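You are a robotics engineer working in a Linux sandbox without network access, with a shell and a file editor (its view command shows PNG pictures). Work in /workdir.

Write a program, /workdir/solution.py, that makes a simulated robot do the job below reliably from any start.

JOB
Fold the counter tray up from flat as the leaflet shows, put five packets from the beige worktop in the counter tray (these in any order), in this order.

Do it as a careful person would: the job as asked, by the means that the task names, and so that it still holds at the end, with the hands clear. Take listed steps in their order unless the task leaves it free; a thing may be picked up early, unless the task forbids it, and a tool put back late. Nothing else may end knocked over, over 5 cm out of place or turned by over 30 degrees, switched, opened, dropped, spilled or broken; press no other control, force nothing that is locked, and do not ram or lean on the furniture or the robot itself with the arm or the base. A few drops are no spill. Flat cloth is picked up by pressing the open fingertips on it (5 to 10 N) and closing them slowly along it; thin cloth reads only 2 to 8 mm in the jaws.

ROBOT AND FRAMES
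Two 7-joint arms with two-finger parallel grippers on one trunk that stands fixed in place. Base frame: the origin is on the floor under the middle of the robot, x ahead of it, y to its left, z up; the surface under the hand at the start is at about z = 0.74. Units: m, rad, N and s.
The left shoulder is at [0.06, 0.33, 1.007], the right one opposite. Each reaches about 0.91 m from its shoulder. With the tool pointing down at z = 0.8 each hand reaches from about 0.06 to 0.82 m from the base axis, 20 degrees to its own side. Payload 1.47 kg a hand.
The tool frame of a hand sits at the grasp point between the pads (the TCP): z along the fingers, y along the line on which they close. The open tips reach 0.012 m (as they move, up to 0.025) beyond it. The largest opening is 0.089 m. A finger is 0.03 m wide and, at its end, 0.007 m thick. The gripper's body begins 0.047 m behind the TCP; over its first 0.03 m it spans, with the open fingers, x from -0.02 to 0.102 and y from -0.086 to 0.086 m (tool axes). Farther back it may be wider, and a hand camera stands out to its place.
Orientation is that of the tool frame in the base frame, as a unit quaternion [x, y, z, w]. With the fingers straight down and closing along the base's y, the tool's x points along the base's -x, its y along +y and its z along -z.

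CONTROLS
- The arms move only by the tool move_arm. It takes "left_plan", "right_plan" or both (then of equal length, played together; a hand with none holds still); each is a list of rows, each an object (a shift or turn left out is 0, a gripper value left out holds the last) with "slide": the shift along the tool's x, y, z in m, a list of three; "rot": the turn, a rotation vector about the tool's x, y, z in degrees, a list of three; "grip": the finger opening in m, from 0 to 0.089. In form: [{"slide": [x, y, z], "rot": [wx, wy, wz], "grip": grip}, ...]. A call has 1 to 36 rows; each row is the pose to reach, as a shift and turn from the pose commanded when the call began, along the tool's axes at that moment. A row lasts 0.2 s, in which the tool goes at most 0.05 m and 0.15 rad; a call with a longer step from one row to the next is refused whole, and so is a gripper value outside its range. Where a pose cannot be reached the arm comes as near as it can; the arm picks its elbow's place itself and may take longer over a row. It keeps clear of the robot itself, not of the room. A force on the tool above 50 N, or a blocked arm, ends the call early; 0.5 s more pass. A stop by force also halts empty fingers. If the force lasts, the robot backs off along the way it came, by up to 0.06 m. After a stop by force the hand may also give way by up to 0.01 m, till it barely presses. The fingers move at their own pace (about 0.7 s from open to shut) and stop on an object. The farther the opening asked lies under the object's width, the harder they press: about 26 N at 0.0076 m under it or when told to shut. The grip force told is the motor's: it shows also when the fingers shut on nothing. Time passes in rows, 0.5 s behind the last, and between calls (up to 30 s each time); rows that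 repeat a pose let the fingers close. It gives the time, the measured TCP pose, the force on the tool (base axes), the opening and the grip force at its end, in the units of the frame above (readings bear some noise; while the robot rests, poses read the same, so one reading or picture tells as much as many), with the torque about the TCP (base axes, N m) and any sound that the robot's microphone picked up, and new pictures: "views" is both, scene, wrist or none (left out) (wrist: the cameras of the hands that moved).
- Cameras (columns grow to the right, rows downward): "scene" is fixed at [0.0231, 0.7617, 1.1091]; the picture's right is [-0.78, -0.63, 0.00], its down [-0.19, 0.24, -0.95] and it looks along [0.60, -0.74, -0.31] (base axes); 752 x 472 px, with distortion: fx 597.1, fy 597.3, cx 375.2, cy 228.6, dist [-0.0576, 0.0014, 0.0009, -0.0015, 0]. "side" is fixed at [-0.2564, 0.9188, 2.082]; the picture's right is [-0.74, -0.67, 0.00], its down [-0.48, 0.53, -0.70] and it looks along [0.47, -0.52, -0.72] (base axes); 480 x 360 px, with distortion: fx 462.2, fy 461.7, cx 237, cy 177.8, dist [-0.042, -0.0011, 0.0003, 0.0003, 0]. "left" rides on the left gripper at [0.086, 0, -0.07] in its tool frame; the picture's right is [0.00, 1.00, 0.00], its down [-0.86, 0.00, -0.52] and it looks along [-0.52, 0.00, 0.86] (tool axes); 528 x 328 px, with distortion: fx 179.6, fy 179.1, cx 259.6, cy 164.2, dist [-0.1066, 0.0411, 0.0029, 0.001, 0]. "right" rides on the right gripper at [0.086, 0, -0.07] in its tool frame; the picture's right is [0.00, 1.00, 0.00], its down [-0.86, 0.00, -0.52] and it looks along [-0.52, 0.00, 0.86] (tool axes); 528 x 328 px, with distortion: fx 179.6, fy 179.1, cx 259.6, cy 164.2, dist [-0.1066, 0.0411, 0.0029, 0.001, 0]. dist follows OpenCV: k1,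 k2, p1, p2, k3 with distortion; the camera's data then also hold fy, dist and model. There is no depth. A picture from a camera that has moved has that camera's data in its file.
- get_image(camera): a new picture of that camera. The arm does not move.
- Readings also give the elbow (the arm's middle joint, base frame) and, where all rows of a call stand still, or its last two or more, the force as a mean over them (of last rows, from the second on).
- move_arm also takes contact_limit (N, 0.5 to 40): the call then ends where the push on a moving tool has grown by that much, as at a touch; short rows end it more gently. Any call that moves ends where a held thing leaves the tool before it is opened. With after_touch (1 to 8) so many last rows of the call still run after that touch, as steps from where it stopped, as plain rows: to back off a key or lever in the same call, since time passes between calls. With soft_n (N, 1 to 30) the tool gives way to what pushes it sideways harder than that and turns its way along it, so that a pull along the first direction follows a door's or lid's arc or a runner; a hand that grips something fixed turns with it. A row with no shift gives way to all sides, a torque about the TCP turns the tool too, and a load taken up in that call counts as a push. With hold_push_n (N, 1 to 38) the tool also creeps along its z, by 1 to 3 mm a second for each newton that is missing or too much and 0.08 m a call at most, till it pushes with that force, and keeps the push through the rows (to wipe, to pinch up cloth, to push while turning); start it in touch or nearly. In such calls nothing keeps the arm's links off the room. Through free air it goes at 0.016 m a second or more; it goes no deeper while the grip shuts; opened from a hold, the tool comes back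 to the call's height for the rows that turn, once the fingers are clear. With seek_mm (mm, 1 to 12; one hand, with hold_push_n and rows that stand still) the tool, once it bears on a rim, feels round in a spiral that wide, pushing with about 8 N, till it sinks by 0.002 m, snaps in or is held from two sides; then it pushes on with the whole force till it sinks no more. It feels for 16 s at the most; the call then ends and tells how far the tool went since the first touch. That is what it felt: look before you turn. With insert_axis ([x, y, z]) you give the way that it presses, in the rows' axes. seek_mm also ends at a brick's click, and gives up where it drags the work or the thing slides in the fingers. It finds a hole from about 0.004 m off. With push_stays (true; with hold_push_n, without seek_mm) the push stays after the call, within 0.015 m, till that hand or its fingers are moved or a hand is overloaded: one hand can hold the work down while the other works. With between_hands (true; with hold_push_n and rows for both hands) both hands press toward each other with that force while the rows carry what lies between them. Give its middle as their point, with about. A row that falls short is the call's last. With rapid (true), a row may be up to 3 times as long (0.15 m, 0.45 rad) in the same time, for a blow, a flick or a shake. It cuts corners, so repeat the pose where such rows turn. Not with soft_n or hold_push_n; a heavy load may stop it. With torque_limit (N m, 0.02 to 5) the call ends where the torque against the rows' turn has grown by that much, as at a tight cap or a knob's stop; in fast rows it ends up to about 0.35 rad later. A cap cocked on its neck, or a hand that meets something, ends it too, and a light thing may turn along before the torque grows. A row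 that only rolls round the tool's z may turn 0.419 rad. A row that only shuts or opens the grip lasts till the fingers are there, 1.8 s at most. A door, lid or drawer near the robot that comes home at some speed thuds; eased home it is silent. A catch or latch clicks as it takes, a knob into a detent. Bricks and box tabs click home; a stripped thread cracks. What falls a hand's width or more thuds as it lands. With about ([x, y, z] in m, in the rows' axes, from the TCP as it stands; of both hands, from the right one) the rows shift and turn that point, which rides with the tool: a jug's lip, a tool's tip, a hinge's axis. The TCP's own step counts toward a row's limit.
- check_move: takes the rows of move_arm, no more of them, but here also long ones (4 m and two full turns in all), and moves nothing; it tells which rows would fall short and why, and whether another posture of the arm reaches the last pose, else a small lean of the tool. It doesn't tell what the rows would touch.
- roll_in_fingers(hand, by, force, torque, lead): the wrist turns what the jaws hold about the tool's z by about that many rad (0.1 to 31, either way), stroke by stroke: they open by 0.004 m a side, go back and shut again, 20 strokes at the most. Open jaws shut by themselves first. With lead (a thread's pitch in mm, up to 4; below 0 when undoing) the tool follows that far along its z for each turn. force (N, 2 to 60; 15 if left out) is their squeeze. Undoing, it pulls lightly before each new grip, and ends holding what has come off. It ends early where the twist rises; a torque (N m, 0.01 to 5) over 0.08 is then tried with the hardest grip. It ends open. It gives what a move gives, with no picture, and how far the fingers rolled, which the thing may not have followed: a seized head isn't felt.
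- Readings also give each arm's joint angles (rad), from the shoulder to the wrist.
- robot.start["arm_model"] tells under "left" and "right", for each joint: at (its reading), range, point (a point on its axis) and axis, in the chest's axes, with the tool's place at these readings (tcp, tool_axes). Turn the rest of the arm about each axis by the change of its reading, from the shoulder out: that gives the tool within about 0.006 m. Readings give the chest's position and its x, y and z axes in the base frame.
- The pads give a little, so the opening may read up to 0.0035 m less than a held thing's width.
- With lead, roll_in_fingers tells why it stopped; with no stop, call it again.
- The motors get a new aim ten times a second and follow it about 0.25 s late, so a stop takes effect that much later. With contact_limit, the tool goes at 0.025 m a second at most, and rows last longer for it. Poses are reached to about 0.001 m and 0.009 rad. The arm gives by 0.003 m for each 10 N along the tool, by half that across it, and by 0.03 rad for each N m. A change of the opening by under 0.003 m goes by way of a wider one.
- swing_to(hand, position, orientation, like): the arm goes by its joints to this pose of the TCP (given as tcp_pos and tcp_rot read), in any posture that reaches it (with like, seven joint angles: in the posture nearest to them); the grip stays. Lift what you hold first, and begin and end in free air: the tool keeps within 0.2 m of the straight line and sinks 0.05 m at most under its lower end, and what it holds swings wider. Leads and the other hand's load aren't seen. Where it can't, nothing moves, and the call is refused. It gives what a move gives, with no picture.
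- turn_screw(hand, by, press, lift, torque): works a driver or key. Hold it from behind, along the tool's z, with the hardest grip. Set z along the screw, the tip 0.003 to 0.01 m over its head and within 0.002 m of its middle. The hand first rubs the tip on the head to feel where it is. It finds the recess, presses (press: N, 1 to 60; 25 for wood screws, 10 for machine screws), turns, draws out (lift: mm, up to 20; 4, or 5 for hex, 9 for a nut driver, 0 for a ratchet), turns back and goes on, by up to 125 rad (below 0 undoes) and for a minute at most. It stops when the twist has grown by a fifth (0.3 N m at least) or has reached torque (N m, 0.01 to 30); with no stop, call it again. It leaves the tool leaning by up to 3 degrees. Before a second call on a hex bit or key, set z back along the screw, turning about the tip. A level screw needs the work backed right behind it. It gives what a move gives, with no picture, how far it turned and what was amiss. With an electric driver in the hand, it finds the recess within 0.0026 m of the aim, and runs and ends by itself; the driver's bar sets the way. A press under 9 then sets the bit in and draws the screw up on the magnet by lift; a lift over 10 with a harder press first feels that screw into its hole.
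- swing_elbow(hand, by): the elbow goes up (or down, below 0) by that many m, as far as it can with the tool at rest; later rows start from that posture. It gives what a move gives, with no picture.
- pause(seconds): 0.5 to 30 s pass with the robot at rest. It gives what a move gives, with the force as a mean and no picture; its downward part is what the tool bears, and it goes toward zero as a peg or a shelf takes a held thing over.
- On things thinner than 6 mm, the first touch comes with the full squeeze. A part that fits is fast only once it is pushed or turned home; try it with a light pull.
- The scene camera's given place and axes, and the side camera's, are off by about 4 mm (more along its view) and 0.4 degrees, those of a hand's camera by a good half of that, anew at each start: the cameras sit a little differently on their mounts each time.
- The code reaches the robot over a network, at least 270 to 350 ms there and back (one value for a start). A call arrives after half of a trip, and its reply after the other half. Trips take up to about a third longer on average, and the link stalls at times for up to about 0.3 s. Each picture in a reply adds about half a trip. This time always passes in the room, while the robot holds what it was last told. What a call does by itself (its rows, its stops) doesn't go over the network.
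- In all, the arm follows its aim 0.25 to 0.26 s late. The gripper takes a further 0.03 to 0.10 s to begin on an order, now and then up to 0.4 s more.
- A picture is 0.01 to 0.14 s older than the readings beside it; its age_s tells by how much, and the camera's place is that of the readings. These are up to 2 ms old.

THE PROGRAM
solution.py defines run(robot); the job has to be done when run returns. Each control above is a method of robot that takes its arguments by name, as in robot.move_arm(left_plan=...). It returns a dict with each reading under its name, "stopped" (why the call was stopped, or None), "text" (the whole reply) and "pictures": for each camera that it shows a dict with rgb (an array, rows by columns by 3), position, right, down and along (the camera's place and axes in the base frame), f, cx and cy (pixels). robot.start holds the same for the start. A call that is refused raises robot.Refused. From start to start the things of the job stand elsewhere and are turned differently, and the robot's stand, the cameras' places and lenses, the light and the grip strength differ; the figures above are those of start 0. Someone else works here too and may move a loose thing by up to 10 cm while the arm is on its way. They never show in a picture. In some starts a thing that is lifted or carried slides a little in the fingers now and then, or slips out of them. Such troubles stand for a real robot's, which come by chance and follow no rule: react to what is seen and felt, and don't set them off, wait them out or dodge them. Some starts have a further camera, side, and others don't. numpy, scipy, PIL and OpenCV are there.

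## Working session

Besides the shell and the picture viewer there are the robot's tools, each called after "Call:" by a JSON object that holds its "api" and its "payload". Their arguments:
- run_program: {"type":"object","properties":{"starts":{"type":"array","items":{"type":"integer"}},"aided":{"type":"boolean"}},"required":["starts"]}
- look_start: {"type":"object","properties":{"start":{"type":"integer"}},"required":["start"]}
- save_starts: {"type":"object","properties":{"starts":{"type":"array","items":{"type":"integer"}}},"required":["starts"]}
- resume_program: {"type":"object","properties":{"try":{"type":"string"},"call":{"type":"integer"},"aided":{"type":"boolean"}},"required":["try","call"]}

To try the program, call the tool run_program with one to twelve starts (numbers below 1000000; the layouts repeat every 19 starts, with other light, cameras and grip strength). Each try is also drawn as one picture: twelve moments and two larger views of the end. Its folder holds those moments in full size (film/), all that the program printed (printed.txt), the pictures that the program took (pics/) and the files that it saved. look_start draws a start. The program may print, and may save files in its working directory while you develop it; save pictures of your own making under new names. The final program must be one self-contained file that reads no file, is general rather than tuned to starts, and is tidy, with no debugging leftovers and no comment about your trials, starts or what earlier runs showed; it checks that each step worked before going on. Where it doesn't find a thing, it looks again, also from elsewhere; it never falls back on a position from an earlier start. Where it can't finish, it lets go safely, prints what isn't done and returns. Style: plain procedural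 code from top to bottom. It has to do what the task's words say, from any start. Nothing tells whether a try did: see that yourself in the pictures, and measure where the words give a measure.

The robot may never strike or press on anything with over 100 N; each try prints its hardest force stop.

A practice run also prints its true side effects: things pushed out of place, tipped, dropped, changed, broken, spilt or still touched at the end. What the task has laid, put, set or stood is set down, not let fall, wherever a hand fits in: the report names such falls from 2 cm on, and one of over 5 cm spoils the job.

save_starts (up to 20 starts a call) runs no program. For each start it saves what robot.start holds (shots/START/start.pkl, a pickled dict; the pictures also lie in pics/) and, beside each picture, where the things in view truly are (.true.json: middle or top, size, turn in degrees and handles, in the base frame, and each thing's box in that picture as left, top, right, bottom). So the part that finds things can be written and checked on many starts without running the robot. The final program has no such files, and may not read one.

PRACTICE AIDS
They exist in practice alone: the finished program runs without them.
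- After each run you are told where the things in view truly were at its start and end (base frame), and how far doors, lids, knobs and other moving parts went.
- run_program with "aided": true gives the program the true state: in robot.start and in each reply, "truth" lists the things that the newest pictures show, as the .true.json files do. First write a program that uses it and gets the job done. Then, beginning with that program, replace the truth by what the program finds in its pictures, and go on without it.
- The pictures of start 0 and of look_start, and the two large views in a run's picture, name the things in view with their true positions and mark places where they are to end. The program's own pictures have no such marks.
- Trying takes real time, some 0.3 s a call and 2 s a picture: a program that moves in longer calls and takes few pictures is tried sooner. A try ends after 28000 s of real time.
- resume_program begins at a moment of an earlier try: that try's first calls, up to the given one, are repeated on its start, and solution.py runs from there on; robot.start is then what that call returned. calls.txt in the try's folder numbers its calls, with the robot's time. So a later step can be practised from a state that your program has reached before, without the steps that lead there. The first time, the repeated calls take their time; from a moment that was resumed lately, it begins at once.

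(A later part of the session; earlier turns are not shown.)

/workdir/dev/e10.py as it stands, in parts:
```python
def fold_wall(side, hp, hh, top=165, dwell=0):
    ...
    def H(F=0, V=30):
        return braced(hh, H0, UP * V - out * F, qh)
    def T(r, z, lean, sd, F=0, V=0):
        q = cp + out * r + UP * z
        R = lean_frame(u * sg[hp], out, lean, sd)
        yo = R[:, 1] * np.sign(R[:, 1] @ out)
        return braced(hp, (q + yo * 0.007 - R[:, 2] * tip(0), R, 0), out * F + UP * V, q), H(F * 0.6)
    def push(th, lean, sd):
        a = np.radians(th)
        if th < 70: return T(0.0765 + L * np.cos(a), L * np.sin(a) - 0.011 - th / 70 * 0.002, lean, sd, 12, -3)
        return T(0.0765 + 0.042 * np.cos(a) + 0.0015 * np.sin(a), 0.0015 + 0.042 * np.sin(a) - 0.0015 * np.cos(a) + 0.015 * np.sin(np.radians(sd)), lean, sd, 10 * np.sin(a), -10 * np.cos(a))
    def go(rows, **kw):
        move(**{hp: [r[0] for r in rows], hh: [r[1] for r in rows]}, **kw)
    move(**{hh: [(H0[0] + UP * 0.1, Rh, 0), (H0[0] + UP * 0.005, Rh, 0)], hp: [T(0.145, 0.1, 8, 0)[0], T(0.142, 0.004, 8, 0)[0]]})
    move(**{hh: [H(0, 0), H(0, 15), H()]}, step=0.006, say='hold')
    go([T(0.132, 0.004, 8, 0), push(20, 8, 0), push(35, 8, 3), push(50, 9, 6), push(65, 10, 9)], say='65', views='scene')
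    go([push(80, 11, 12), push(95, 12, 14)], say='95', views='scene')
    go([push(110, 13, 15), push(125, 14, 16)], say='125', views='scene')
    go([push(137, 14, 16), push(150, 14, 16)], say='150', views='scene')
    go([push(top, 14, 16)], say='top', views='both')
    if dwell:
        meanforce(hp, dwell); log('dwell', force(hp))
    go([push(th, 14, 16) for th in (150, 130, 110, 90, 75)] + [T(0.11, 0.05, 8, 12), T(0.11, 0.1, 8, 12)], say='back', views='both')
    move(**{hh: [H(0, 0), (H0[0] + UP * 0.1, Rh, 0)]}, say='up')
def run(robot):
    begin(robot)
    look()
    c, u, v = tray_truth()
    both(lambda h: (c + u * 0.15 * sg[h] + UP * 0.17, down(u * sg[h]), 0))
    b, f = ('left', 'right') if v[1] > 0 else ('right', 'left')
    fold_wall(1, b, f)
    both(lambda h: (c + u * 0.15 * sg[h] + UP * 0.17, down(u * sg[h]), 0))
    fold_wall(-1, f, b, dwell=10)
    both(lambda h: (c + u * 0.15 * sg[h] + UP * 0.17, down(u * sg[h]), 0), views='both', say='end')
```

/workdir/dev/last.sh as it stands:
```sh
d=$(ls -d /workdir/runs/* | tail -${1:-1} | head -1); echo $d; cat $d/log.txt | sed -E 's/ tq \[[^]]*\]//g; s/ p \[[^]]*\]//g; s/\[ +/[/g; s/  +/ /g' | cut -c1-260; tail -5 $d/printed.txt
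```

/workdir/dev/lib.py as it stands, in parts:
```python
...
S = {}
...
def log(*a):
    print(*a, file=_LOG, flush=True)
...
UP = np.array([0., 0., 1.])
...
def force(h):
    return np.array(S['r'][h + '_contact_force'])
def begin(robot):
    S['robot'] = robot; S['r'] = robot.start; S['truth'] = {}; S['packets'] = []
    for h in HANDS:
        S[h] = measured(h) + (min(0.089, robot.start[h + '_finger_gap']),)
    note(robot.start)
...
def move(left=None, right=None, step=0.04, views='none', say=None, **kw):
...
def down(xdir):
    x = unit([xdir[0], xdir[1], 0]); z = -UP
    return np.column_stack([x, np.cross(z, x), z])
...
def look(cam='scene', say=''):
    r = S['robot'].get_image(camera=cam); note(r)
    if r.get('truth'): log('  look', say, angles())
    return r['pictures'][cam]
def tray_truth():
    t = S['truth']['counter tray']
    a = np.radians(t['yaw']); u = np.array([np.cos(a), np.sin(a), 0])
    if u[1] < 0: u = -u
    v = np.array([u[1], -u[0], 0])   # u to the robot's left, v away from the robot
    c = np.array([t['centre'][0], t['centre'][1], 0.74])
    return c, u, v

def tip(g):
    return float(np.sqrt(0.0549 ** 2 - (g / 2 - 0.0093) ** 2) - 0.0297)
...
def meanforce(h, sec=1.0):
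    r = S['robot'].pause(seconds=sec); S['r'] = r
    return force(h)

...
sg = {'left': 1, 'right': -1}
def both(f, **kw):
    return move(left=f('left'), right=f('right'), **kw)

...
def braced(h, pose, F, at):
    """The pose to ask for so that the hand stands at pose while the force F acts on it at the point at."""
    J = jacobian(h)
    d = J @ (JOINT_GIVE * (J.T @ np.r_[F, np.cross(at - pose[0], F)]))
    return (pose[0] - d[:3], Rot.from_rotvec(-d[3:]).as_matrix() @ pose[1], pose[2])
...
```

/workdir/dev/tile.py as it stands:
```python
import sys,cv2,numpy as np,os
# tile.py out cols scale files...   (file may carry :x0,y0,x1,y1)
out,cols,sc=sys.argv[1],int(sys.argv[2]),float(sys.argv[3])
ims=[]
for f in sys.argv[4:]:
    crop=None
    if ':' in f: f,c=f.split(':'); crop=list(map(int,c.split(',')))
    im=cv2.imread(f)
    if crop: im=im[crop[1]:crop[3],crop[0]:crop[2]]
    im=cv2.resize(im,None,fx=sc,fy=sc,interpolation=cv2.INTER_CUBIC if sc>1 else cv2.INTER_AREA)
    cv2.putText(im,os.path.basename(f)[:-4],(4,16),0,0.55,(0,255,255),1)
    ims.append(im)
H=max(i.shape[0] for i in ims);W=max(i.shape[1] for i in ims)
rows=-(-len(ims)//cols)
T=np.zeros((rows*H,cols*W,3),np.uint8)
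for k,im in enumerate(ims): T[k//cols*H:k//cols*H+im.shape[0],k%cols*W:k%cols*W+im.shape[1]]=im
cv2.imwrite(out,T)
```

```bash
cd /workdir; sh dev/last.sh
```

```text
/workdir/runs/018_start10
 look bw=53.3 fw=17.2 tray [0.498, -0.02, 0.742] 103.0 tilt 0
 look tray [0.498, -0.02, 0.742] 103.0 tilt 0
[hold] t=39.5 r err [8.6 4.9 16.8] f [4. 3.8 22.2] gap 0.0000/22 
[65] t=40.8 l err [38.8 4.9 -27.9] f [0.2 -0.8 0.9] gap 0.0000/22 | r err [3.5 5.2 14.2] f [-1.1 0.2 1.7] gap 0.0000/22 stopped in row 3 (right hand): the force on the tool passed its limit at 50 N (the readings are from after the stop) stops so far: 1, the ha
 bw=53.2 fw=17.3 row=0.3 tray [0.494, -0.021, 0.741] 104.0 tilt 0
[95] t=42.3 l err [1.7 1.6 0.6] f [6.3 -1.2 0.5] gap 0.0000/22 | r err [2. 6. 14.3] f [-8.4 2. 26.4] gap 0.0000/22 stops so far: 1, the hardest at 50 N
 bw=53.1 fw=92.6 low=1.0 row=0.3 tray [0.489, -0.021, 0.741] 106.0 tilt 0
[125] t=43.7 l err [3.3 0.8 3.5] f [4.1 -2. 4. ] gap 0.0000/23 | r err [2.5 5.9 14.7] f [-6.2 1.5 25.5] gap 0.0000/22 stops so far: 1, the hardest at 50 N
 bw=53.1 fw=115.4 low=1.0 row=0.3 tray [0.489, -0.021, 0.741] 106.0 tilt 0
[150] t=45.1 l err [4.2 0.3 7.4] f [4.7 -1.4 10.4] gap 0.0000/23 | r err [3.7 5.8 15.4] f [-6.3 1. 26.9] gap 0.0000/22 stops so far: 1, the hardest at 50 N
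 bw=53.1 fw=135.2 lfe=-1.6 low=0.7 rfe=-1.4 tray [0.489, -0.021, 0.741] 106.0 tilt 0
[top] t=46.3 l err [7.6 0.5 14. ] f [6.1 -0.5 18.3] gap 0.0000/22 | r err [4.7 5.7 16. ] f [-5.7 2. 28. ] gap 0.0000/22 stops so far: 1, the hardest at 50 N
 bw=53.1 fw=139.1 lfe=-7.4 low=0.7 rfe=-7.4 tray [0.489, -0.021, 0.741] 106.0 tilt 0
[back] t=49.5 l err [-0.6 1.5 -0.9] f [0.1 0.2 0.3] gap 0.0000/22 | r err [5.8 5.5 16.6] f [-4.1 1.6 28.2] gap 0.0000/22 stops so far: 1, the hardest at 50 N
 bw=53.1 fw=75.4 lfe=-0.9 low=0.7 rfe=-0.6 tray [0.489, -0.021, 0.741] 106.0 tilt 0
[up] t=51.7 r err [0.4 -0.4 -0.3] f [-1.3 -0.2 -0.3] gap 0.0000/23 stops so far: 1, the hardest at 50 N
 look lfe=-0.9 low=0.7 rfe=-0.6 tray [0.489, -0.022, 0.741] 106.0 tilt 0
[hold] t=58.7 l err [6.8 -3.1 11.8] f [4.7 -3.2 19.7] gap 0.0000/21 stops so far: 1, the hardest at 50 N
[65] t=60.5 l err [9.5 1. 13.4] f [5.6 1.7 23.1] gap 0.0000/22 | r err [-0.3 1.2 -1.6] f [-3.9 -0.8 -0.7] gap 0.0000/22 stops so far: 1, the hardest at 50 N
 bw=80.9 fw=75.4 low=0.6 rfe=-0.6 tray [0.487, -0.021, 0.741] 106.0 tilt 0
[95] t=62.0 l err [8.8 0.5 13.7] f [-0.8 0.9 1.6] gap 0.0000/22 | r err [-10.7 -1.5 -2. ] f [-0.8 -1. 0.9] gap 0.0000/23 stopped in row 2 (left hand): the force on the tool passed its limit at 50 N (the readings are from after the stop) stops so far: 2, the ha
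 bw=56.3 fw=75.1 rfe=-0.6 tray [0.51, -0.011, 0.741] 108.0 tilt 0
[125] t=63.7 l err [9.9 1.5 13.4] f [-0.1 0.8 -0.4] gap 0.0000/23 | r err [-2.3 0.9 4.5] f [-1.7 -1.4 0.1] gap 0.0000/23 stopped in row 2 (right hand): the force on the tool passed its limit at 50 N (the readings are from after the stop) stops so far: 3, the h
 bw=64.6 fw=75.0 rfe=-0.6 tray [0.53, -0.003, 0.741] 110.0 tilt 0
[150] t=65.0 l err [8.4 0.4 12.5] f [7.6 1.8 19.7] gap 0.0000/22 | r err [3.5 3.3 20. ] f [-8.6 -3.6 33.4] gap 0.0000/22 stops so far: 3, the hardest at 50 N
 bw=81.1 fw=75.0 rfe=-0.6 tray [0.532, -0.002, 0.741] 110.0 tilt 0
[top] t=66.2 l err [7.5 -0.3 12.2] f [7.4 0.3 18.7] gap 0.0000/22 | r err [12.7 6.5 32.6] f [-1.9 -0.8 46.8] gap 0.0000/23 stops so far: 3, the hardest at 50 N
 bw=95.2 fw=75.0 rfe=-0.6 tray [0.532, -0.002, 0.741] 110.0 tilt 0
dwell [-0.7 -0.1 46.1]
[back] t=80.1 l err [6.4 -1.2 11.9] f [0.2 0.4 21.6] gap 0.0000/22 | r err [-0.9 -0.7 -0.3] f [0.8 -0.8 -0.1] gap 0.0000/22 stops so far: 3, the hardest at 50 N
 bw=53.3 fw=75.0 rfe=-0.6 tray [0.532, -0.002, 0.741] 110.0 tilt 0
[up] t=82.2 l err [0.3 -0.1 -0.4] f [0.3 -0.6 0.1] gap 0.0000/23 stops so far: 3, the hardest at 50 N
[end] t=84.0 l err [-1.3 -2.2 -0.6] f [-0.1 -0.4 -0.4] gap 0.0000/23 | r err [-0.6 -0.2 0.9] f [-0.2 0.4 0.1] gap 0.0000/23 stops so far: 3, the hardest at 50 N
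 rfe=-0.6 tray [0.532, -0.002, 0.741] 110.0 tilt 0
```

```bash
cd /workdir; awk '{printf "%s F %s %s %s q", $1,$16,$17,$18; for(i=22;i<=28;i++) printf " %.2f",$i; print ""}' runs/018_start10/data.txt | sed -n 3,22p; python dev/tile.py tmp/a.png 3 0.7 $(ls runs/018_start10/pics/*_scene.png | sed -n '3,8p')
```

```text
left F 0.0 0.1 0.1 q 0.90 1.18 -0.88 1.07 0.90 1.36 1.89
right F -0.3 -0.4 -0.3 q 0.61 0.45 -0.13 2.08 0.76 0.65 1.22
right F 4.0 3.8 22.2 q 0.61 0.46 -0.13 2.07 0.75 0.66 1.22
left F 6.3 -1.2 0.5 q 1.06 0.85 -0.84 1.57 1.00 1.22 1.67
right F -8.4 2.0 26.4 q 0.61 0.46 -0.13 2.08 0.74 0.66 1.24
left F 4.1 -2.0 4.0 q 1.09 0.83 -0.85 1.64 1.05 1.22 1.62
right F -6.2 1.5 25.5 q 0.61 0.46 -0.13 2.08 0.74 0.65 1.23
left F 4.7 -1.4 10.4 q 1.12 0.82 -0.84 1.69 1.06 1.18 1.60
right F -6.3 1.0 26.9 q 0.62 0.46 -0.13 2.08 0.75 0.65 1.23
left F 6.1 -0.5 18.3 q 1.12 0.82 -0.84 1.69 1.07 1.17 1.59
right F -5.7 2.0 28.0 q 0.61 0.46 -0.13 2.08 0.74 0.66 1.23
left F 0.1 0.2 0.3 q 1.04 0.85 -0.92 1.43 0.94 1.29 1.74
right F -4.1 1.6 28.2 q 0.61 0.46 -0.13 2.07 0.74 0.66 1.24
right F -1.3 -0.2 -0.3 q 0.64 0.26 -0.18 2.06 0.59 0.83 1.40
left F 0.7 0.4 0.7 q 1.95 0.47 -1.59 2.18 0.55 1.04 1.85
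right F 0.4 -0.9 -0.9 q 0.65 0.16 -0.33 2.03 0.07 0.96 1.63
left F -0.1 -0.5 -0.3 q 1.46 0.65 -0.89 2.11 1.35 0.69 1.47
right F -0.6 -0.1 -0.1 q 0.79 0.10 -0.07 2.67 -0.23 0.24 2.23
left F 4.7 -3.2 19.7 q 1.46 0.66 -0.88 2.11 1.34 0.68 1.48
left F 5.6 1.7 23.1 q 1.46 0.65 -0.88 2.11 1.33 0.69 1.48
```

View /workdir/tmp/a.png

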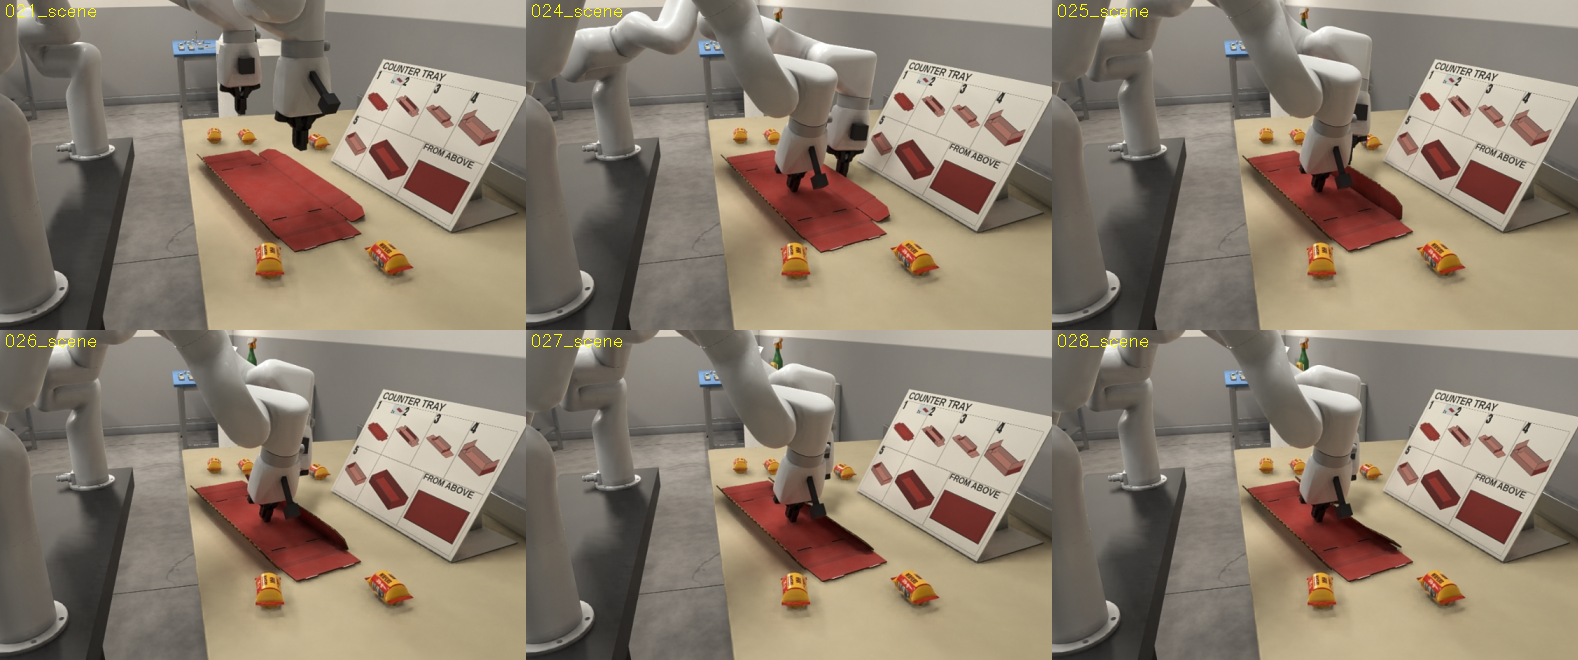

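```bash
cd /workdir; awk '{printf "%s cmd %.4f %.4f %.4f  meas %.4f %.4f %.4f F %s %s %s\n", $1,$2,$3,$4,$9,$10,$11,$16,$17,$18}' runs/018_start10/data.txt | sed -n '4,16p;19,27p'; grep -o "the force on the tool passed.*" runs/018_start10/log.txt | head -3 | cut -c1-400
```

```text
right cmd 0.4977 -0.0408 0.7762  meas 0.4977 -0.0419 0.7768 F -0.3 -0.4 -0.3
right cmd 0.4879 -0.0462 0.7539  meas 0.4965 -0.0413 0.7707 F 4.0 3.8 22.2
left cmd 0.5714 0.0158 0.8053  meas 0.5731 0.0174 0.8059 F 6.3 -1.2 0.5
right cmd 0.4916 -0.0468 0.7564  meas 0.4936 -0.0408 0.7707 F -8.4 2.0 26.4
left cmd 0.5512 0.0130 0.7964  meas 0.5545 0.0138 0.7999 F 4.1 -2.0 4.0
right cmd 0.4910 -0.0467 0.7560  meas 0.4935 -0.0408 0.7707 F -6.2 1.5 25.5
left cmd 0.5401 0.0121 0.7827  meas 0.5443 0.0124 0.7901 F 4.7 -1.4 10.4
right cmd 0.4898 -0.0466 0.7553  meas 0.4935 -0.0408 0.7707 F -6.3 1.0 26.9
left cmd 0.5369 0.0123 0.7729  meas 0.5445 0.0128 0.7869 F 6.1 -0.5 18.3
right cmd 0.4888 -0.0465 0.7547  meas 0.4935 -0.0408 0.7707 F -5.7 2.0 28.0
left cmd 0.6108 0.0264 0.8627  meas 0.6102 0.0279 0.8618 F 0.1 0.2 0.3
right cmd 0.4879 -0.0463 0.7541  meas 0.4937 -0.0408 0.7707 F -4.1 1.6 28.2
right cmd 0.4977 -0.0408 0.8712  meas 0.4981 -0.0412 0.8709 F -1.3 -0.2 -0.3
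left cmd 0.4882 -0.0012 0.7762  meas 0.4875 -0.0002 0.7747 F -0.1 -0.5 -0.3
right cmd 0.3467 -0.0784 0.7672  meas 0.3470 -0.0768 0.7661 F -0.6 -0.1 -0.1
left cmd 0.4803 0.0025 0.7588  meas 0.4871 -0.0006 0.7706 F 4.7 -3.2 19.7
left cmd 0.4755 -0.0009 0.7571  meas 0.4850 0.0001 0.7705 F 5.6 1.7 23.1
right cmd 0.3941 -0.0662 0.8036  meas 0.3938 -0.0650 0.8020 F -3.9 -0.8 -0.7
left cmd 0.4783 0.0012 0.7581  meas 0.4867 0.0016 0.7706 F 7.6 1.8 19.7
right cmd 0.4428 -0.0585 0.7865  meas 0.4463 -0.0552 0.8065 F -8.6 -3.6 33.4
left cmd 0.4792 0.0019 0.7584  meas 0.4867 0.0016 0.7706 F 7.4 0.3 18.7
right cmd 0.4454 -0.0573 0.7747  meas 0.4581 -0.0508 0.8073 F -1.9 -0.8 46.8
the force on the tool passed its limit at 50 N (the readings are from after the stop) stops so far: 1, the hardest at 50 N
the force on the tool passed its limit at 50 N (the readings are from after the stop) stops so far: 2, the hardest at 50 N
the force on the tool passed its limit at 50 N (the readings are from after the stop) stops so far: 3, the hardest at 50 N
```

```bash
cd /workdir; python - <<'E'
s=open('dev/e10.py').read()
s=s.replace("move(**{hp: [r[0] for r in rows], hh: [r[1] for r in rows]}, **kw)","move(**{hp: [r[0] for r in rows]}, **kw)")
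s=s.replace("[H(0, 0), H(0, 15), H()]","[H(0, 0), H(1, 15), H(4)]")
s=s.replace('''    go([push(80, 11, 12), push(95, 12, 14)], say='95', views='scene')
    go([push(110, 13, 15), push(125, 14, 16)], say='125', views='scene')
    go([push(137, 14, 16), push(150, 14, 16)], say='150', views='scene')
    go([push(top, 14, 16)], say='top', views='both')
''','''    go([push(80, 11, 12), push(95, 12, 14), push(110, 13, 15), push(125, 14, 16)], say='125', views='scene')
    for V in top:
        go([T(0.0765 - 0.033, 0.034, 14, 16, 5, V)], say='V%d' % V, views='scene', step=0.005)
''')
s=s.replace("(150, 130, 110, 90, 75)","(125, 110, 90, 75)")
s=s.replace("fold_wall(1, b, f)","fold_wall(1, b, f, top=(12, 25, 40))").replace("fold_wall(-1, f, b, dwell=10)","fold_wall(-1, f, b, top=(12, 22), dwell=20)")
s=s.replace("log('dwell', force(hp))","log('dwell', force(hp)); look()")
open('dev/e10.py','w').write(s)
E
cat dev/lib.py dev/e10.py > solution.py
```

```text
(no output)
```

Call:
{"api": "resume_program", "payload": {"try": "016_start10", "call": 13, "aided": true}}

```text
start 10: the program ran to its end; ended at 94 s after 25 calls; force stops 0; side effects: none; picture: runs/019_start10/film.png
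truly, at the start (base frame, m): counter tray middle [0.509, -0.016, 0.741], turned 104.0 degrees; packet middle [0.417, 0.362, 0.76], turned -96.0 degrees; counter tray inside top [0.505, -0.016, 0.743], turned 104.0 degrees; packet middle [0.512, 0.327, 0.76], turned -85.0 degrees; packet middle [0.624, -0.371, 0.76], turned -84.0 degrees; packet middle [0.706, 0.231, 0.76], turned -80.0 degrees; packet middle [0.433, -0.336, 0.76], turned -100.0 degrees; counter tray right inner wall middle [0.453, 0.217, 0.741], turned to 0.0 degrees (shut 90.0, open 0.0); counter tray right wall top middle [0.46, 0.188, 0.741], turned to 0.0 degrees (shut 90.0, open 0.0); counter tray right outer wall middle [0.467, 0.159, 0.741], turned to 0.0 degrees (shut 90.0, open 0.0); counter tray right front ear middle [0.565, 0.187, 0.741], turned to 0.0 degrees (shut 90.0, open 0.0); counter tray left back ear middle [0.453, -0.219, 0.741], turned to 0.0 degrees (shut 90.0, open 0.0); counter tray left outer wall middle [0.551, -0.191, 0.741], turned to 0.0 degrees (shut 90.0, open 0.0); counter tray right back ear middle [0.367, 0.14, 0.741], turned to 0.0 degrees (shut 90.0, open 0.0); counter tray back wall middle [0.409, -0.04, 0.741], turned to 0.0 degrees (shut 90.0, open 0.0); counter tray left wall top middle [0.558, -0.22, 0.741], turned to 0.0 degrees (shut 90.0, open 0.0)
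truly, at the end (base frame, m): counter tray middle [0.493, -0.022, 0.741], turned 105.0 degrees; packet middle [0.417, 0.362, 0.76], turned -96.0 degrees; counter tray inside top [0.489, -0.023, 0.743], turned 105.0 degrees; packet middle [0.512, 0.327, 0.76], turned -85.0 degrees; packet middle [0.624, -0.371, 0.76], turned -84.0 degrees; packet middle [0.706, 0.231, 0.76], turned -80.0 degrees; packet middle [0.433, -0.336, 0.76], turned -100.0 degrees; counter tray left back ear middle [0.462, -0.22, 0.767], turned to -0.5 degrees (shut 90.0, open 0.0); counter tray right front ear middle [0.529, 0.178, 0.765], turned to -7.4 degrees (shut 90.0, open 0.0); counter tray left outer wall middle [0.539, -0.196, 0.742], turned to 0.1 degrees (shut 90.0, open 0.0); counter tray left front ear middle [0.623, -0.178, 0.765], turned to -7.4 degrees (shut 90.0, open 0.0); counter tray right outer wall middle [0.447, 0.152, 0.742], turned to 0.1 degrees (shut 90.0, open 0.0); counter tray right back ear middle [0.369, 0.136, 0.767], turned to -0.5 degrees (shut 90.0, open 0.0); counter tray left wall top middle [0.547, -0.225, 0.742], turned to 0.0 degrees (shut 90.0, open 0.0); counter tray right wall top middle [0.44, 0.181, 0.742], turned to -0.0 degrees (shut 90.0, open 0.0); counter tray left inner wall middle [0.554, -0.253, 0.742], turned to 0.0 degrees (shut 90.0, open 0.0)
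truly, parts that move: counter tray right inner wall turns from 90 (shut) to 0 (open) degrees: 0 at the start, 0 to 0 on the way, -0 at the end; counter tray right wall top turns from 90 (shut) to 0 (open) degrees: 0 at the start, 0 to 0 on the way, -0 at the end; counter tray right outer wall turns from 90 (shut) to 0 (open) degrees: 0 at the start, 0 to 0.2 on the way, 0.1 at the end; counter tray right front ear turns from 90 (shut) to 0 (open) degrees: 0 at the start, -19.5 to 0 on the way, -7.4 at the end; counter tray left back ear turns from 90 (shut) to 0 (open) degrees: 0 at the start, -6.8 to 0 on the way, -0.5 at the end; counter tray left outer wall turns from 90 (shut) to 0 (open) degrees: 0 at the start, 0 to 0.1 on the way, 0.1 at the end; counter tray right back ear turns from 90 (shut) to 0 (open) degrees: 0 at the start, -6.8 to 0 on the way, -0.5 at the end; counter tray back wall turns from 90 (shut) to 0 (open) degrees: 0 at the start, 0 to 137.9 on the way, 82.1 at the end
```

```bash
cd /workdir; sh dev/last.sh
```

```text
/workdir/runs/019_start10
 look bw=53.3 fw=17.2 tray [0.498, -0.02, 0.742] 103.0 tilt 0
 look tray [0.498, -0.02, 0.742] 103.0 tilt 0
[hold] t=39.5 r err [6.3 5.6 15.2] f [-0.1 4.2 22.4] gap 0.0000/22 
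[65] t=41.3 l err [3.5 1.3 3.6] f [7. 0.4 0.1] gap 0.0000/22 
 bw=53.2 fw=69.3 tray [0.494, -0.022, 0.741] 105.0 tilt 0
[125] t=43.0 l err [3.9 -0.3 4.7] f [5.3 -1.4 2.7] gap 0.0000/23 
 bw=53.2 fw=119.5 tray [0.494, -0.022, 0.741] 105.0 tilt 0
[V12] t=44.7 l err [4.5 -1.2 7.2] f [6.8 -2.3 6.4] gap 0.0000/23 
 bw=53.2 fw=134.9 lfe=-1.0 rfe=-1.0 tray [0.494, -0.022, 0.741] 105.0 tilt 0
[V25] t=46.0 l err [5.9 -3.2 11.8] f [7.7 -4.7 12.7] gap 0.0000/22 
 bw=53.2 fw=139.0 lfe=-7.7 rfe=-7.7 tray [0.494, -0.022, 0.741] 105.0 tilt 0
[V40] t=47.4 l err [8.2 -5.1 17.2] f [8.2 -6. 19.9] gap 0.0000/22 
 bw=53.2 fw=144.1 lfe=-19.5 rfe=-19.5 tray [0.494, -0.022, 0.741] 105.0 tilt 0
[back] t=50.1 l err [-0.6 -0.3 0.9] f [-0.7 -0.2 -0.8] gap 0.0000/23 
 bw=53.2 fw=79.0 lfe=-7.4 rfe=-7.4 tray [0.494, -0.022, 0.741] 105.0 tilt 0
[up] t=52.0 r err [-0.8 -0.7 0.1] f [0. 0.5 0.5] gap 0.0000/23 
 look lfe=-7.4 rfe=-7.4 tray [0.494, -0.022, 0.741] 105.0 tilt 0
[hold] t=58.8 l err [7.8 -1.8 13. ] f [5.7 -0.6 18. ] gap 0.0000/22 
[65] t=60.6 r err [-1.2 -0.2 -0.7] f [-2.4 -1. -2.4] gap 0.0000/23 
 bw=78.9 fw=79.0 lfe=-7.4 rfe=-7.4 tray [0.493, -0.022, 0.741] 105.0 tilt 0
[125] t=62.4 r err [-0.6 1.3 3. ] f [-4.6 -0.1 4.8] gap 0.0000/23 
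 bw=121.9 fw=78.9 rfe=-7.4 tray [0.493, -0.022, 0.741] 105.0 tilt 0
[V12] t=64.0 r err [1.2 1.2 6. ] f [-3.9 -0.5 9. ] gap 0.0000/23 
 bw=136.0 fw=78.9 lbe=-2.2 lfe=-7.4 rbe=-2.2 rfe=-7.4 tray [0.493, -0.022, 0.741] 105.0 tilt 0
[V22] t=65.4 r err [2.6 2.2 7.8] f [-2.3 -0.2 10.9] gap 0.0000/23 
 bw=137.7 fw=78.9 lbe=-5.9 lfe=-7.4 rbe=-5.9 rfe=-7.4 tray [0.493, -0.022, 0.741] 105.0 tilt 0
dwell [-3.3 -0.7 9.8]
 look bw=137.9 fw=78.9 lbe=-6.8 lfe=-7.4 rbe=-6.8 rfe=-7.4 tray [0.493, -0.022, 0.741] 105.0 tilt 0
[back] t=89.3 r err [-0.2 0.1 0.3] f [-0.1 -0.5 0.1] gap 0.0000/22 
 bw=82.1 fw=78.9 lbe=-0.5 lfe=-7.4 rbe=-0.5 rfe=-7.4 tray [0.493, -0.022, 0.741] 105.0 tilt 0
[up] t=91.2 l err [-1.1 -0.1 0.4] f [0.6 0.3 -0.8] gap 0.0000/23 
[end] t=93.1 l err [-1.7 -0.7 1.6] f [-0.4 0. 1. ] gap 0.0000/23 | r err [0.3 1. 0.1] f [0. 0.7 0.1] gap 0.0000/23 
 lbe=-0.5 lfe=-7.4 rbe=-0.5 rfe=-7.4 tray [0.493, -0.022, 0.741] 105.0 tilt 0
```

```bash
cd /workdir; python - <<'E'
s=open('dev/e10.py').read()
s=s[:s.index('def run(robot)')]
s=s.replace("meanforce(hp, dwell); log","[meanforce(hp, 30) for _ in range(dwell // 30)]; log")
s+='''
def hold(hh, q, V=20, x=None):
    R = S[hh][1] if x is None else down(x)
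    H0 = (q - R[:, 2] * tip(0), R, 0.0)
    move(**{hh: [(H0[0] + UP * 0.09, R, 0), (H0[0] + UP * 0.004, R, 0)]})
    move(**{hh: [H0, braced(hh, H0, UP * V, q)]}, step=0.006, say='hold')
    return H0
def unhold(hh, H0):
    move(**{hh: [H0, (H0[0] + UP * 0.12, H0[1], 0)]})
def fold_ear(hp, side, top, dwell=0, tw=82):
    c, u, v = tray_truth(); out = v * side; end = u * sg[hp]
    R = down(end)
    pivot = c + end * 0.15 + out * (0.0765 + 0.04 * np.cos(np.radians(tw)))
    def E(th, F=0, z=0.025, extra=0):
        a = np.radians(th)
        e = end * np.cos(a) - out * np.sin(a); n = end * np.sin(a) + out * np.cos(a)
        h = 0.015 * abs(n @ R[:, 0]) + 0.009 * abs(n @ R[:, 1]) + 0.0015 + extra
        q = pivot + e * 0.04 + n * h + UP * z
        return braced(hp, (q + UP * tip(0), R, 0), n * F, q)
    move(**{hp: [E(-10, 0, 0.10, 0.012), E(-10, 0, 0.025, 0.012)]})
    move(**{hp: [E(th, 2) for th in range(0, 91, 15)]}, say='ear90', views='scene')
    move(**{hp: [E(th, 2) for th in np.linspace(105, top, 4)]}, say='eartop', views='both')
    if dwell: meanforce(hp, dwell); log('dwell', force(hp))
    move(**{hp: [E(th) for th in np.linspace(top, 72, 6)] + [E(72, 0, 0.10)]}, say='earback', views='both')
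def run(robot):
    begin(robot)
    look()
    c, u, v = tray_truth()
    fold_wall(1, 'left', 'right', top=(12, 25), dwell=60)
    both(lambda h: (c + u * 0.15 * sg[h] + UP * 0.17, down(u * sg[h]), 0), views='both')
    c, u, v = tray_truth()
    H0 = hold('right', c - u * 0.1 + UP * 0.003)
    fold_ear('left', 1, 150); fold_ear('left', -1, 160)
    unhold('right', H0)
    H0 = hold('left', c + u * 0.1 + UP * 0.003)
    fold_ear('right', 1, 150, 5); fold_ear('right', -1, 140, 20)
    unhold('left', H0)
    both(lambda h: (c + u * 0.15 * sg[h] + UP * 0.17, down(u * sg[h]), 0), views='both', say='end')
'''
open('dev/e11.py','w').write(s)
s=open('dev/lib.py').read()
s=s.replace("if why and why","if why and why")
open('dev/lib.py','w').write(s)
E
cat dev/lib.py dev/e11.py > solution.py; tail -1 runs/019_start10/calls.txt
```

```text
38 93.1 s move_arm
```

Call:
{"api": "resume_program", "payload": {"try": "019_start10", "call": 38, "aided": true}}

```text
start 10: the program ran to its end; ended at 252 s after 39 calls; force stops 0; side effects: none; picture: runs/020_start10/film.png
truly, at the start (base frame, m): counter tray middle [0.509, -0.016, 0.741], turned 104.0 degrees; packet middle [0.417, 0.362, 0.76], turned -96.0 degrees; counter tray inside top [0.505, -0.016, 0.743], turned 104.0 degrees; packet middle [0.512, 0.327, 0.76], turned -85.0 degrees; packet middle [0.624, -0.371, 0.76], turned -84.0 degrees; packet middle [0.706, 0.231, 0.76], turned -80.0 degrees; packet middle [0.433, -0.336, 0.76], turned -100.0 degrees; counter tray right inner wall middle [0.453, 0.217, 0.741], turned to 0.0 degrees (shut 90.0, open 0.0); counter tray right wall top middle [0.46, 0.188, 0.741], turned to 0.0 degrees (shut 90.0, open 0.0); counter tray right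 outer wall middle [0.467, 0.159, 0.741], turned to 0.0 degrees (shut 90.0, open 0.0); counter tray right front ear middle [0.565, 0.187, 0.741], turned to 0.0 degrees (shut 90.0, open 0.0); counter tray left back ear middle [0.453, -0.219, 0.741], turned to 0.0 degrees (shut 90.0, open 0.0); counter tray left outer wall middle [0.551, -0.191, 0.741], turned to 0.0 degrees (shut 90.0, open 0.0); counter tray right back ear middle [0.367, 0.14, 0.741], turned to 0.0 degrees (shut 90.0, open 0.0); counter tray back wall middle [0.409, -0.04, 0.741], turned to 0.0 degrees (shut 90.0, open 0.0); counter tray left wall top middle [0.558, -0.22, 0.741], turned to 0.0 degrees (shut 90.0, open 0.0)
truly, at the end (base frame, m): counter tray middle [0.489, -0.022, 0.741], turned 106.0 degrees; packet middle [0.417, 0.362, 0.76], turned -96.0 degrees; counter tray inside top [0.485, -0.023, 0.743], turned 106.0 degrees; packet middle [0.512, 0.327, 0.76], turned -85.0 degrees; packet middle [0.624, -0.371, 0.76], turned -84.0 degrees; packet middle [0.706, 0.231, 0.76], turned -80.0 degrees; packet middle [0.433, -0.336, 0.76], turned -100.0 degrees; counter tray left back ear middle [0.485, -0.181, 0.772], turned to 85.8 degrees (shut 90.0, open 0.0); counter tray right front ear middle [0.492, 0.14, 0.772], turned to 81.7 degrees (shut 90.0, open 0.0); counter tray left front ear middle [0.575, -0.154, 0.772], turned to 88.3 degrees (shut 90.0, open 0.0); counter tray right back ear middle [0.402, 0.113, 0.772], turned to 84.1 degrees (shut 90.0, open 0.0); counter tray left outer wall middle [0.538, -0.195, 0.742], turned to 0.3 degrees (shut 90.0, open 0.0); counter tray right outer wall middle [0.44, 0.152, 0.742], turned to 0.0 degrees (shut 90.0, open 0.0); counter tray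 left wall top middle [0.546, -0.224, 0.742], turned to -0.0 degrees (shut 90.0, open 0.0); counter tray right wall top middle [0.432, 0.18, 0.742], turned to -0.0 degrees (shut 90.0, open 0.0); counter tray left inner wall middle [0.554, -0.252, 0.742], turned to -0.0 degrees (shut 90.0, open 0.0)
truly, parts that move: counter tray right inner wall turns from 90 (shut) to 0 (open) degrees: 0 at the start, 0 to 0 on the way, -0 at the end; counter tray right wall top turns from 90 (shut) to 0 (open) degrees: 0 at the start, 0 to 0 on the way, -0 at the end; counter tray right outer wall turns from 90 (shut) to 0 (open) degrees: 0 at the start, 0 to 0.2 on the way, 0 at the end; counter tray right front ear turns from 90 (shut) to 0 (open) degrees: 0 at the start, -25.4 to 154.8 on the way, 81.7 at the end; counter tray left back ear turns from 90 (shut) to 0 (open) degrees: 0 at the start, -6.8 to 145.1 on the way, 85.8 at the end; counter tray left outer wall turns from 90 (shut) to 0 (open) degrees: 0 at the start, 0 to 0.9 on the way, 0.3 at the end; counter tray right back ear turns from 90 (shut) to 0 (open) degrees: 0 at the start, -6.8 to 159.8 on the way, 84.1 at the end; counter tray back wall turns from 90 (shut) to 0 (open) degrees: 0 at the start, 0 to 137.9 on the way, 80 at the end
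```

```bash
cd /workdir; sh dev/last.sh | tail -n +10
```

```text
 bw=82.0 fw=139.4 lbe=-0.5 lfe=-11.2 low=0.9 rfe=-11.2 tray [0.491, -0.022, 0.741] 105.0 tilt 0
[V25] t=105.9 l err [7.1 -3.3 10.6] f [7. -5.1 12.7] gap 0.0001/23 
 bw=82.0 fw=143.5 lbe=-0.5 lfe=-19.5 low=0.9 rfe=-19.5 tray [0.491, -0.022, 0.741] 105.0 tilt 0
dwell [5.1 -2.5 12. ]
 look bw=81.9 fw=145.3 lbe=-0.5 lfe=-25.4 low=0.8 rfe=-25.4 tray [0.49, -0.022, 0.741] 105.0 tilt 0
[back] t=170.9 l err [1.6 0.7 0. ] f [0.1 0.1 0.2] gap 0.0001/22 
 bw=81.9 fw=86.5 lbe=-0.5 lfe=-11.1 low=0.8 rfe=-11.1 tray [0.49, -0.022, 0.741] 105.0 tilt 0
[up] t=172.8 r err [-1.8 -1.8 -0.5] f [-0.2 -0.1 1.5] gap 0.0000/23 
[hold] t=178.8 r err [6.6 1.9 10.8] f [3.1 1.4 14.9] gap 0.0000/22 
[ear90] t=183.2 l err [0.7 0.5 -1.2] f [-0.1 0.7 0.3] gap 0.0001/23 
 fw=90.3 lbe=-0.5 lfe=-11.1 low=0.8 rfe=93.3 tray [0.489, -0.022, 0.741] 106.0 tilt 0
[eartop] t=185.1 l err [1.1 0.8 -0.9] f [-1.1 -0.1 -0.1] gap 0.0001/23 
 bw=81.9 fw=79.7 lbe=-0.5 lfe=-11.1 low=0.8 rfe=154.8 tray [0.489, -0.022, 0.741] 106.0 tilt 0
[earback] t=187.8 l err [1.8 1.2 -0.9] f [0.8 0.5 1.3] gap 0.0001/23 
 bw=81.9 fw=79.2 lbe=-0.5 lfe=-11.1 low=0.7 rfe=81.8 tray [0.489, -0.022, 0.741] 106.0 tilt 0
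[ear90] t=192.6 l err [1.8 0.6 -0.9] f [-1.1 0.3 -0.1] gap 0.0001/23 
 lbe=-0.5 lfe=-11.1 low=0.7 rbe=91.3 rfe=81.8 tray [0.489, -0.022, 0.741] 105.0 tilt 0
[eartop] t=194.4 l err [1.4 0.3 0.3] f [0.7 0.8 0. ] gap 0.0001/23 
 bw=77.0 lbe=-0.5 lfe=-11.1 low=0.7 rbe=159.8 rfe=81.8 tray [0.489, -0.022, 0.741] 105.0 tilt 0
[earback] t=197.2 l err [1.9 0.7 -1.3] f [-0.2 0.2 0.4] gap 0.0001/22 
 bw=76.6 fw=79.2 lbe=-0.5 lfe=-11.1 low=0.7 rbe=84.3 tray [0.489, -0.022, 0.741] 105.0 tilt 0
[hold] t=202.6 l err [4.9 -1.8 5.6] f [2.5 -1.1 9.6] gap 0.0001/22 
[ear90] t=207.0 r err [-0.6 -1.1 -0.2] f [0.2 -0.2 -0.5] gap 0.0000/23 
 fw=89.6 lfe=90.4 low=0.5 rbe=84.2 rfe=81.7 tray [0.487, -0.022, 0.741] 105.0 tilt 0
[eartop] t=208.8 r err [-0.7 -0.1 0.2] f [0.4 0.9 0.2] gap 0.0000/23 
 bw=76.6 fw=82.0 lfe=152.5 low=0.5 rbe=84.2 rfe=81.7 tray [0.487, -0.022, 0.741] 105.0 tilt 0
dwell [-0.9 0.6 0.7]
[earback] t=217.5 r err [-0.8 -0.5 0.8] f [-0.8 -0.3 0.8] gap 0.0000/22 
 bw=76.6 fw=81.0 lfe=88.3 low=0.4 rbe=84.2 rfe=81.7 tray [0.487, -0.022, 0.741] 105.0 tilt 0
[ear90] t=222.4 r err [0.7 -0.9 0.2] f [0.2 -1.5 0.7] gap 0.0000/22 
 lbe=90.8 lfe=88.3 low=0.3 rbe=84.2 rfe=81.7 tray [0.489, -0.022, 0.741] 106.0 tilt 0
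[eartop] t=224.2 r err [-0.4 -0.8 -0.2] f [0.4 -0.9 1.2] gap 0.0000/22 
 lbe=145.1 lfe=88.3 low=0.3 rbe=84.2 rfe=81.7 tray [0.489, -0.022, 0.741] 106.0 tilt 0
dwell [0.9 -0.7 0.4]
[earback] t=247.8 r err [-0. -1.7 -1.6] f [-1.2 0.6 0.1] gap 0.0000/23 
 bw=80.0 fw=81.0 lbe=85.8 low=0.3 rbe=84.1 rfe=81.7 tray [0.489, -0.022, 0.741] 106.0 tilt 0
[end] t=251.8 l err [2.2 -0.6 0.5] f [0. -0.4 -0.1] gap 0.0001/23 | r err [-0.7 -0.3 -0.7] f [0.2 0.3 0.1] gap 0.0000/23 
 lbe=85.8 lfe=88.3 low=0.3 rbe=84.1 rfe=81.7 tray [0.489, -0.022, 0.741] 106.0 tilt 0
```

```bash
cd /workdir; ls runs/020_start10/pics/*png | tail -3; python dev/tile.py tmp/a.png 2 1.3 $(ls runs/020_start10/pics/*png | tail -3)
```

```text
runs/020_start10/pics/093_left.png
runs/020_start10/pics/093_right.png
runs/020_start10/pics/093_scene.png
```

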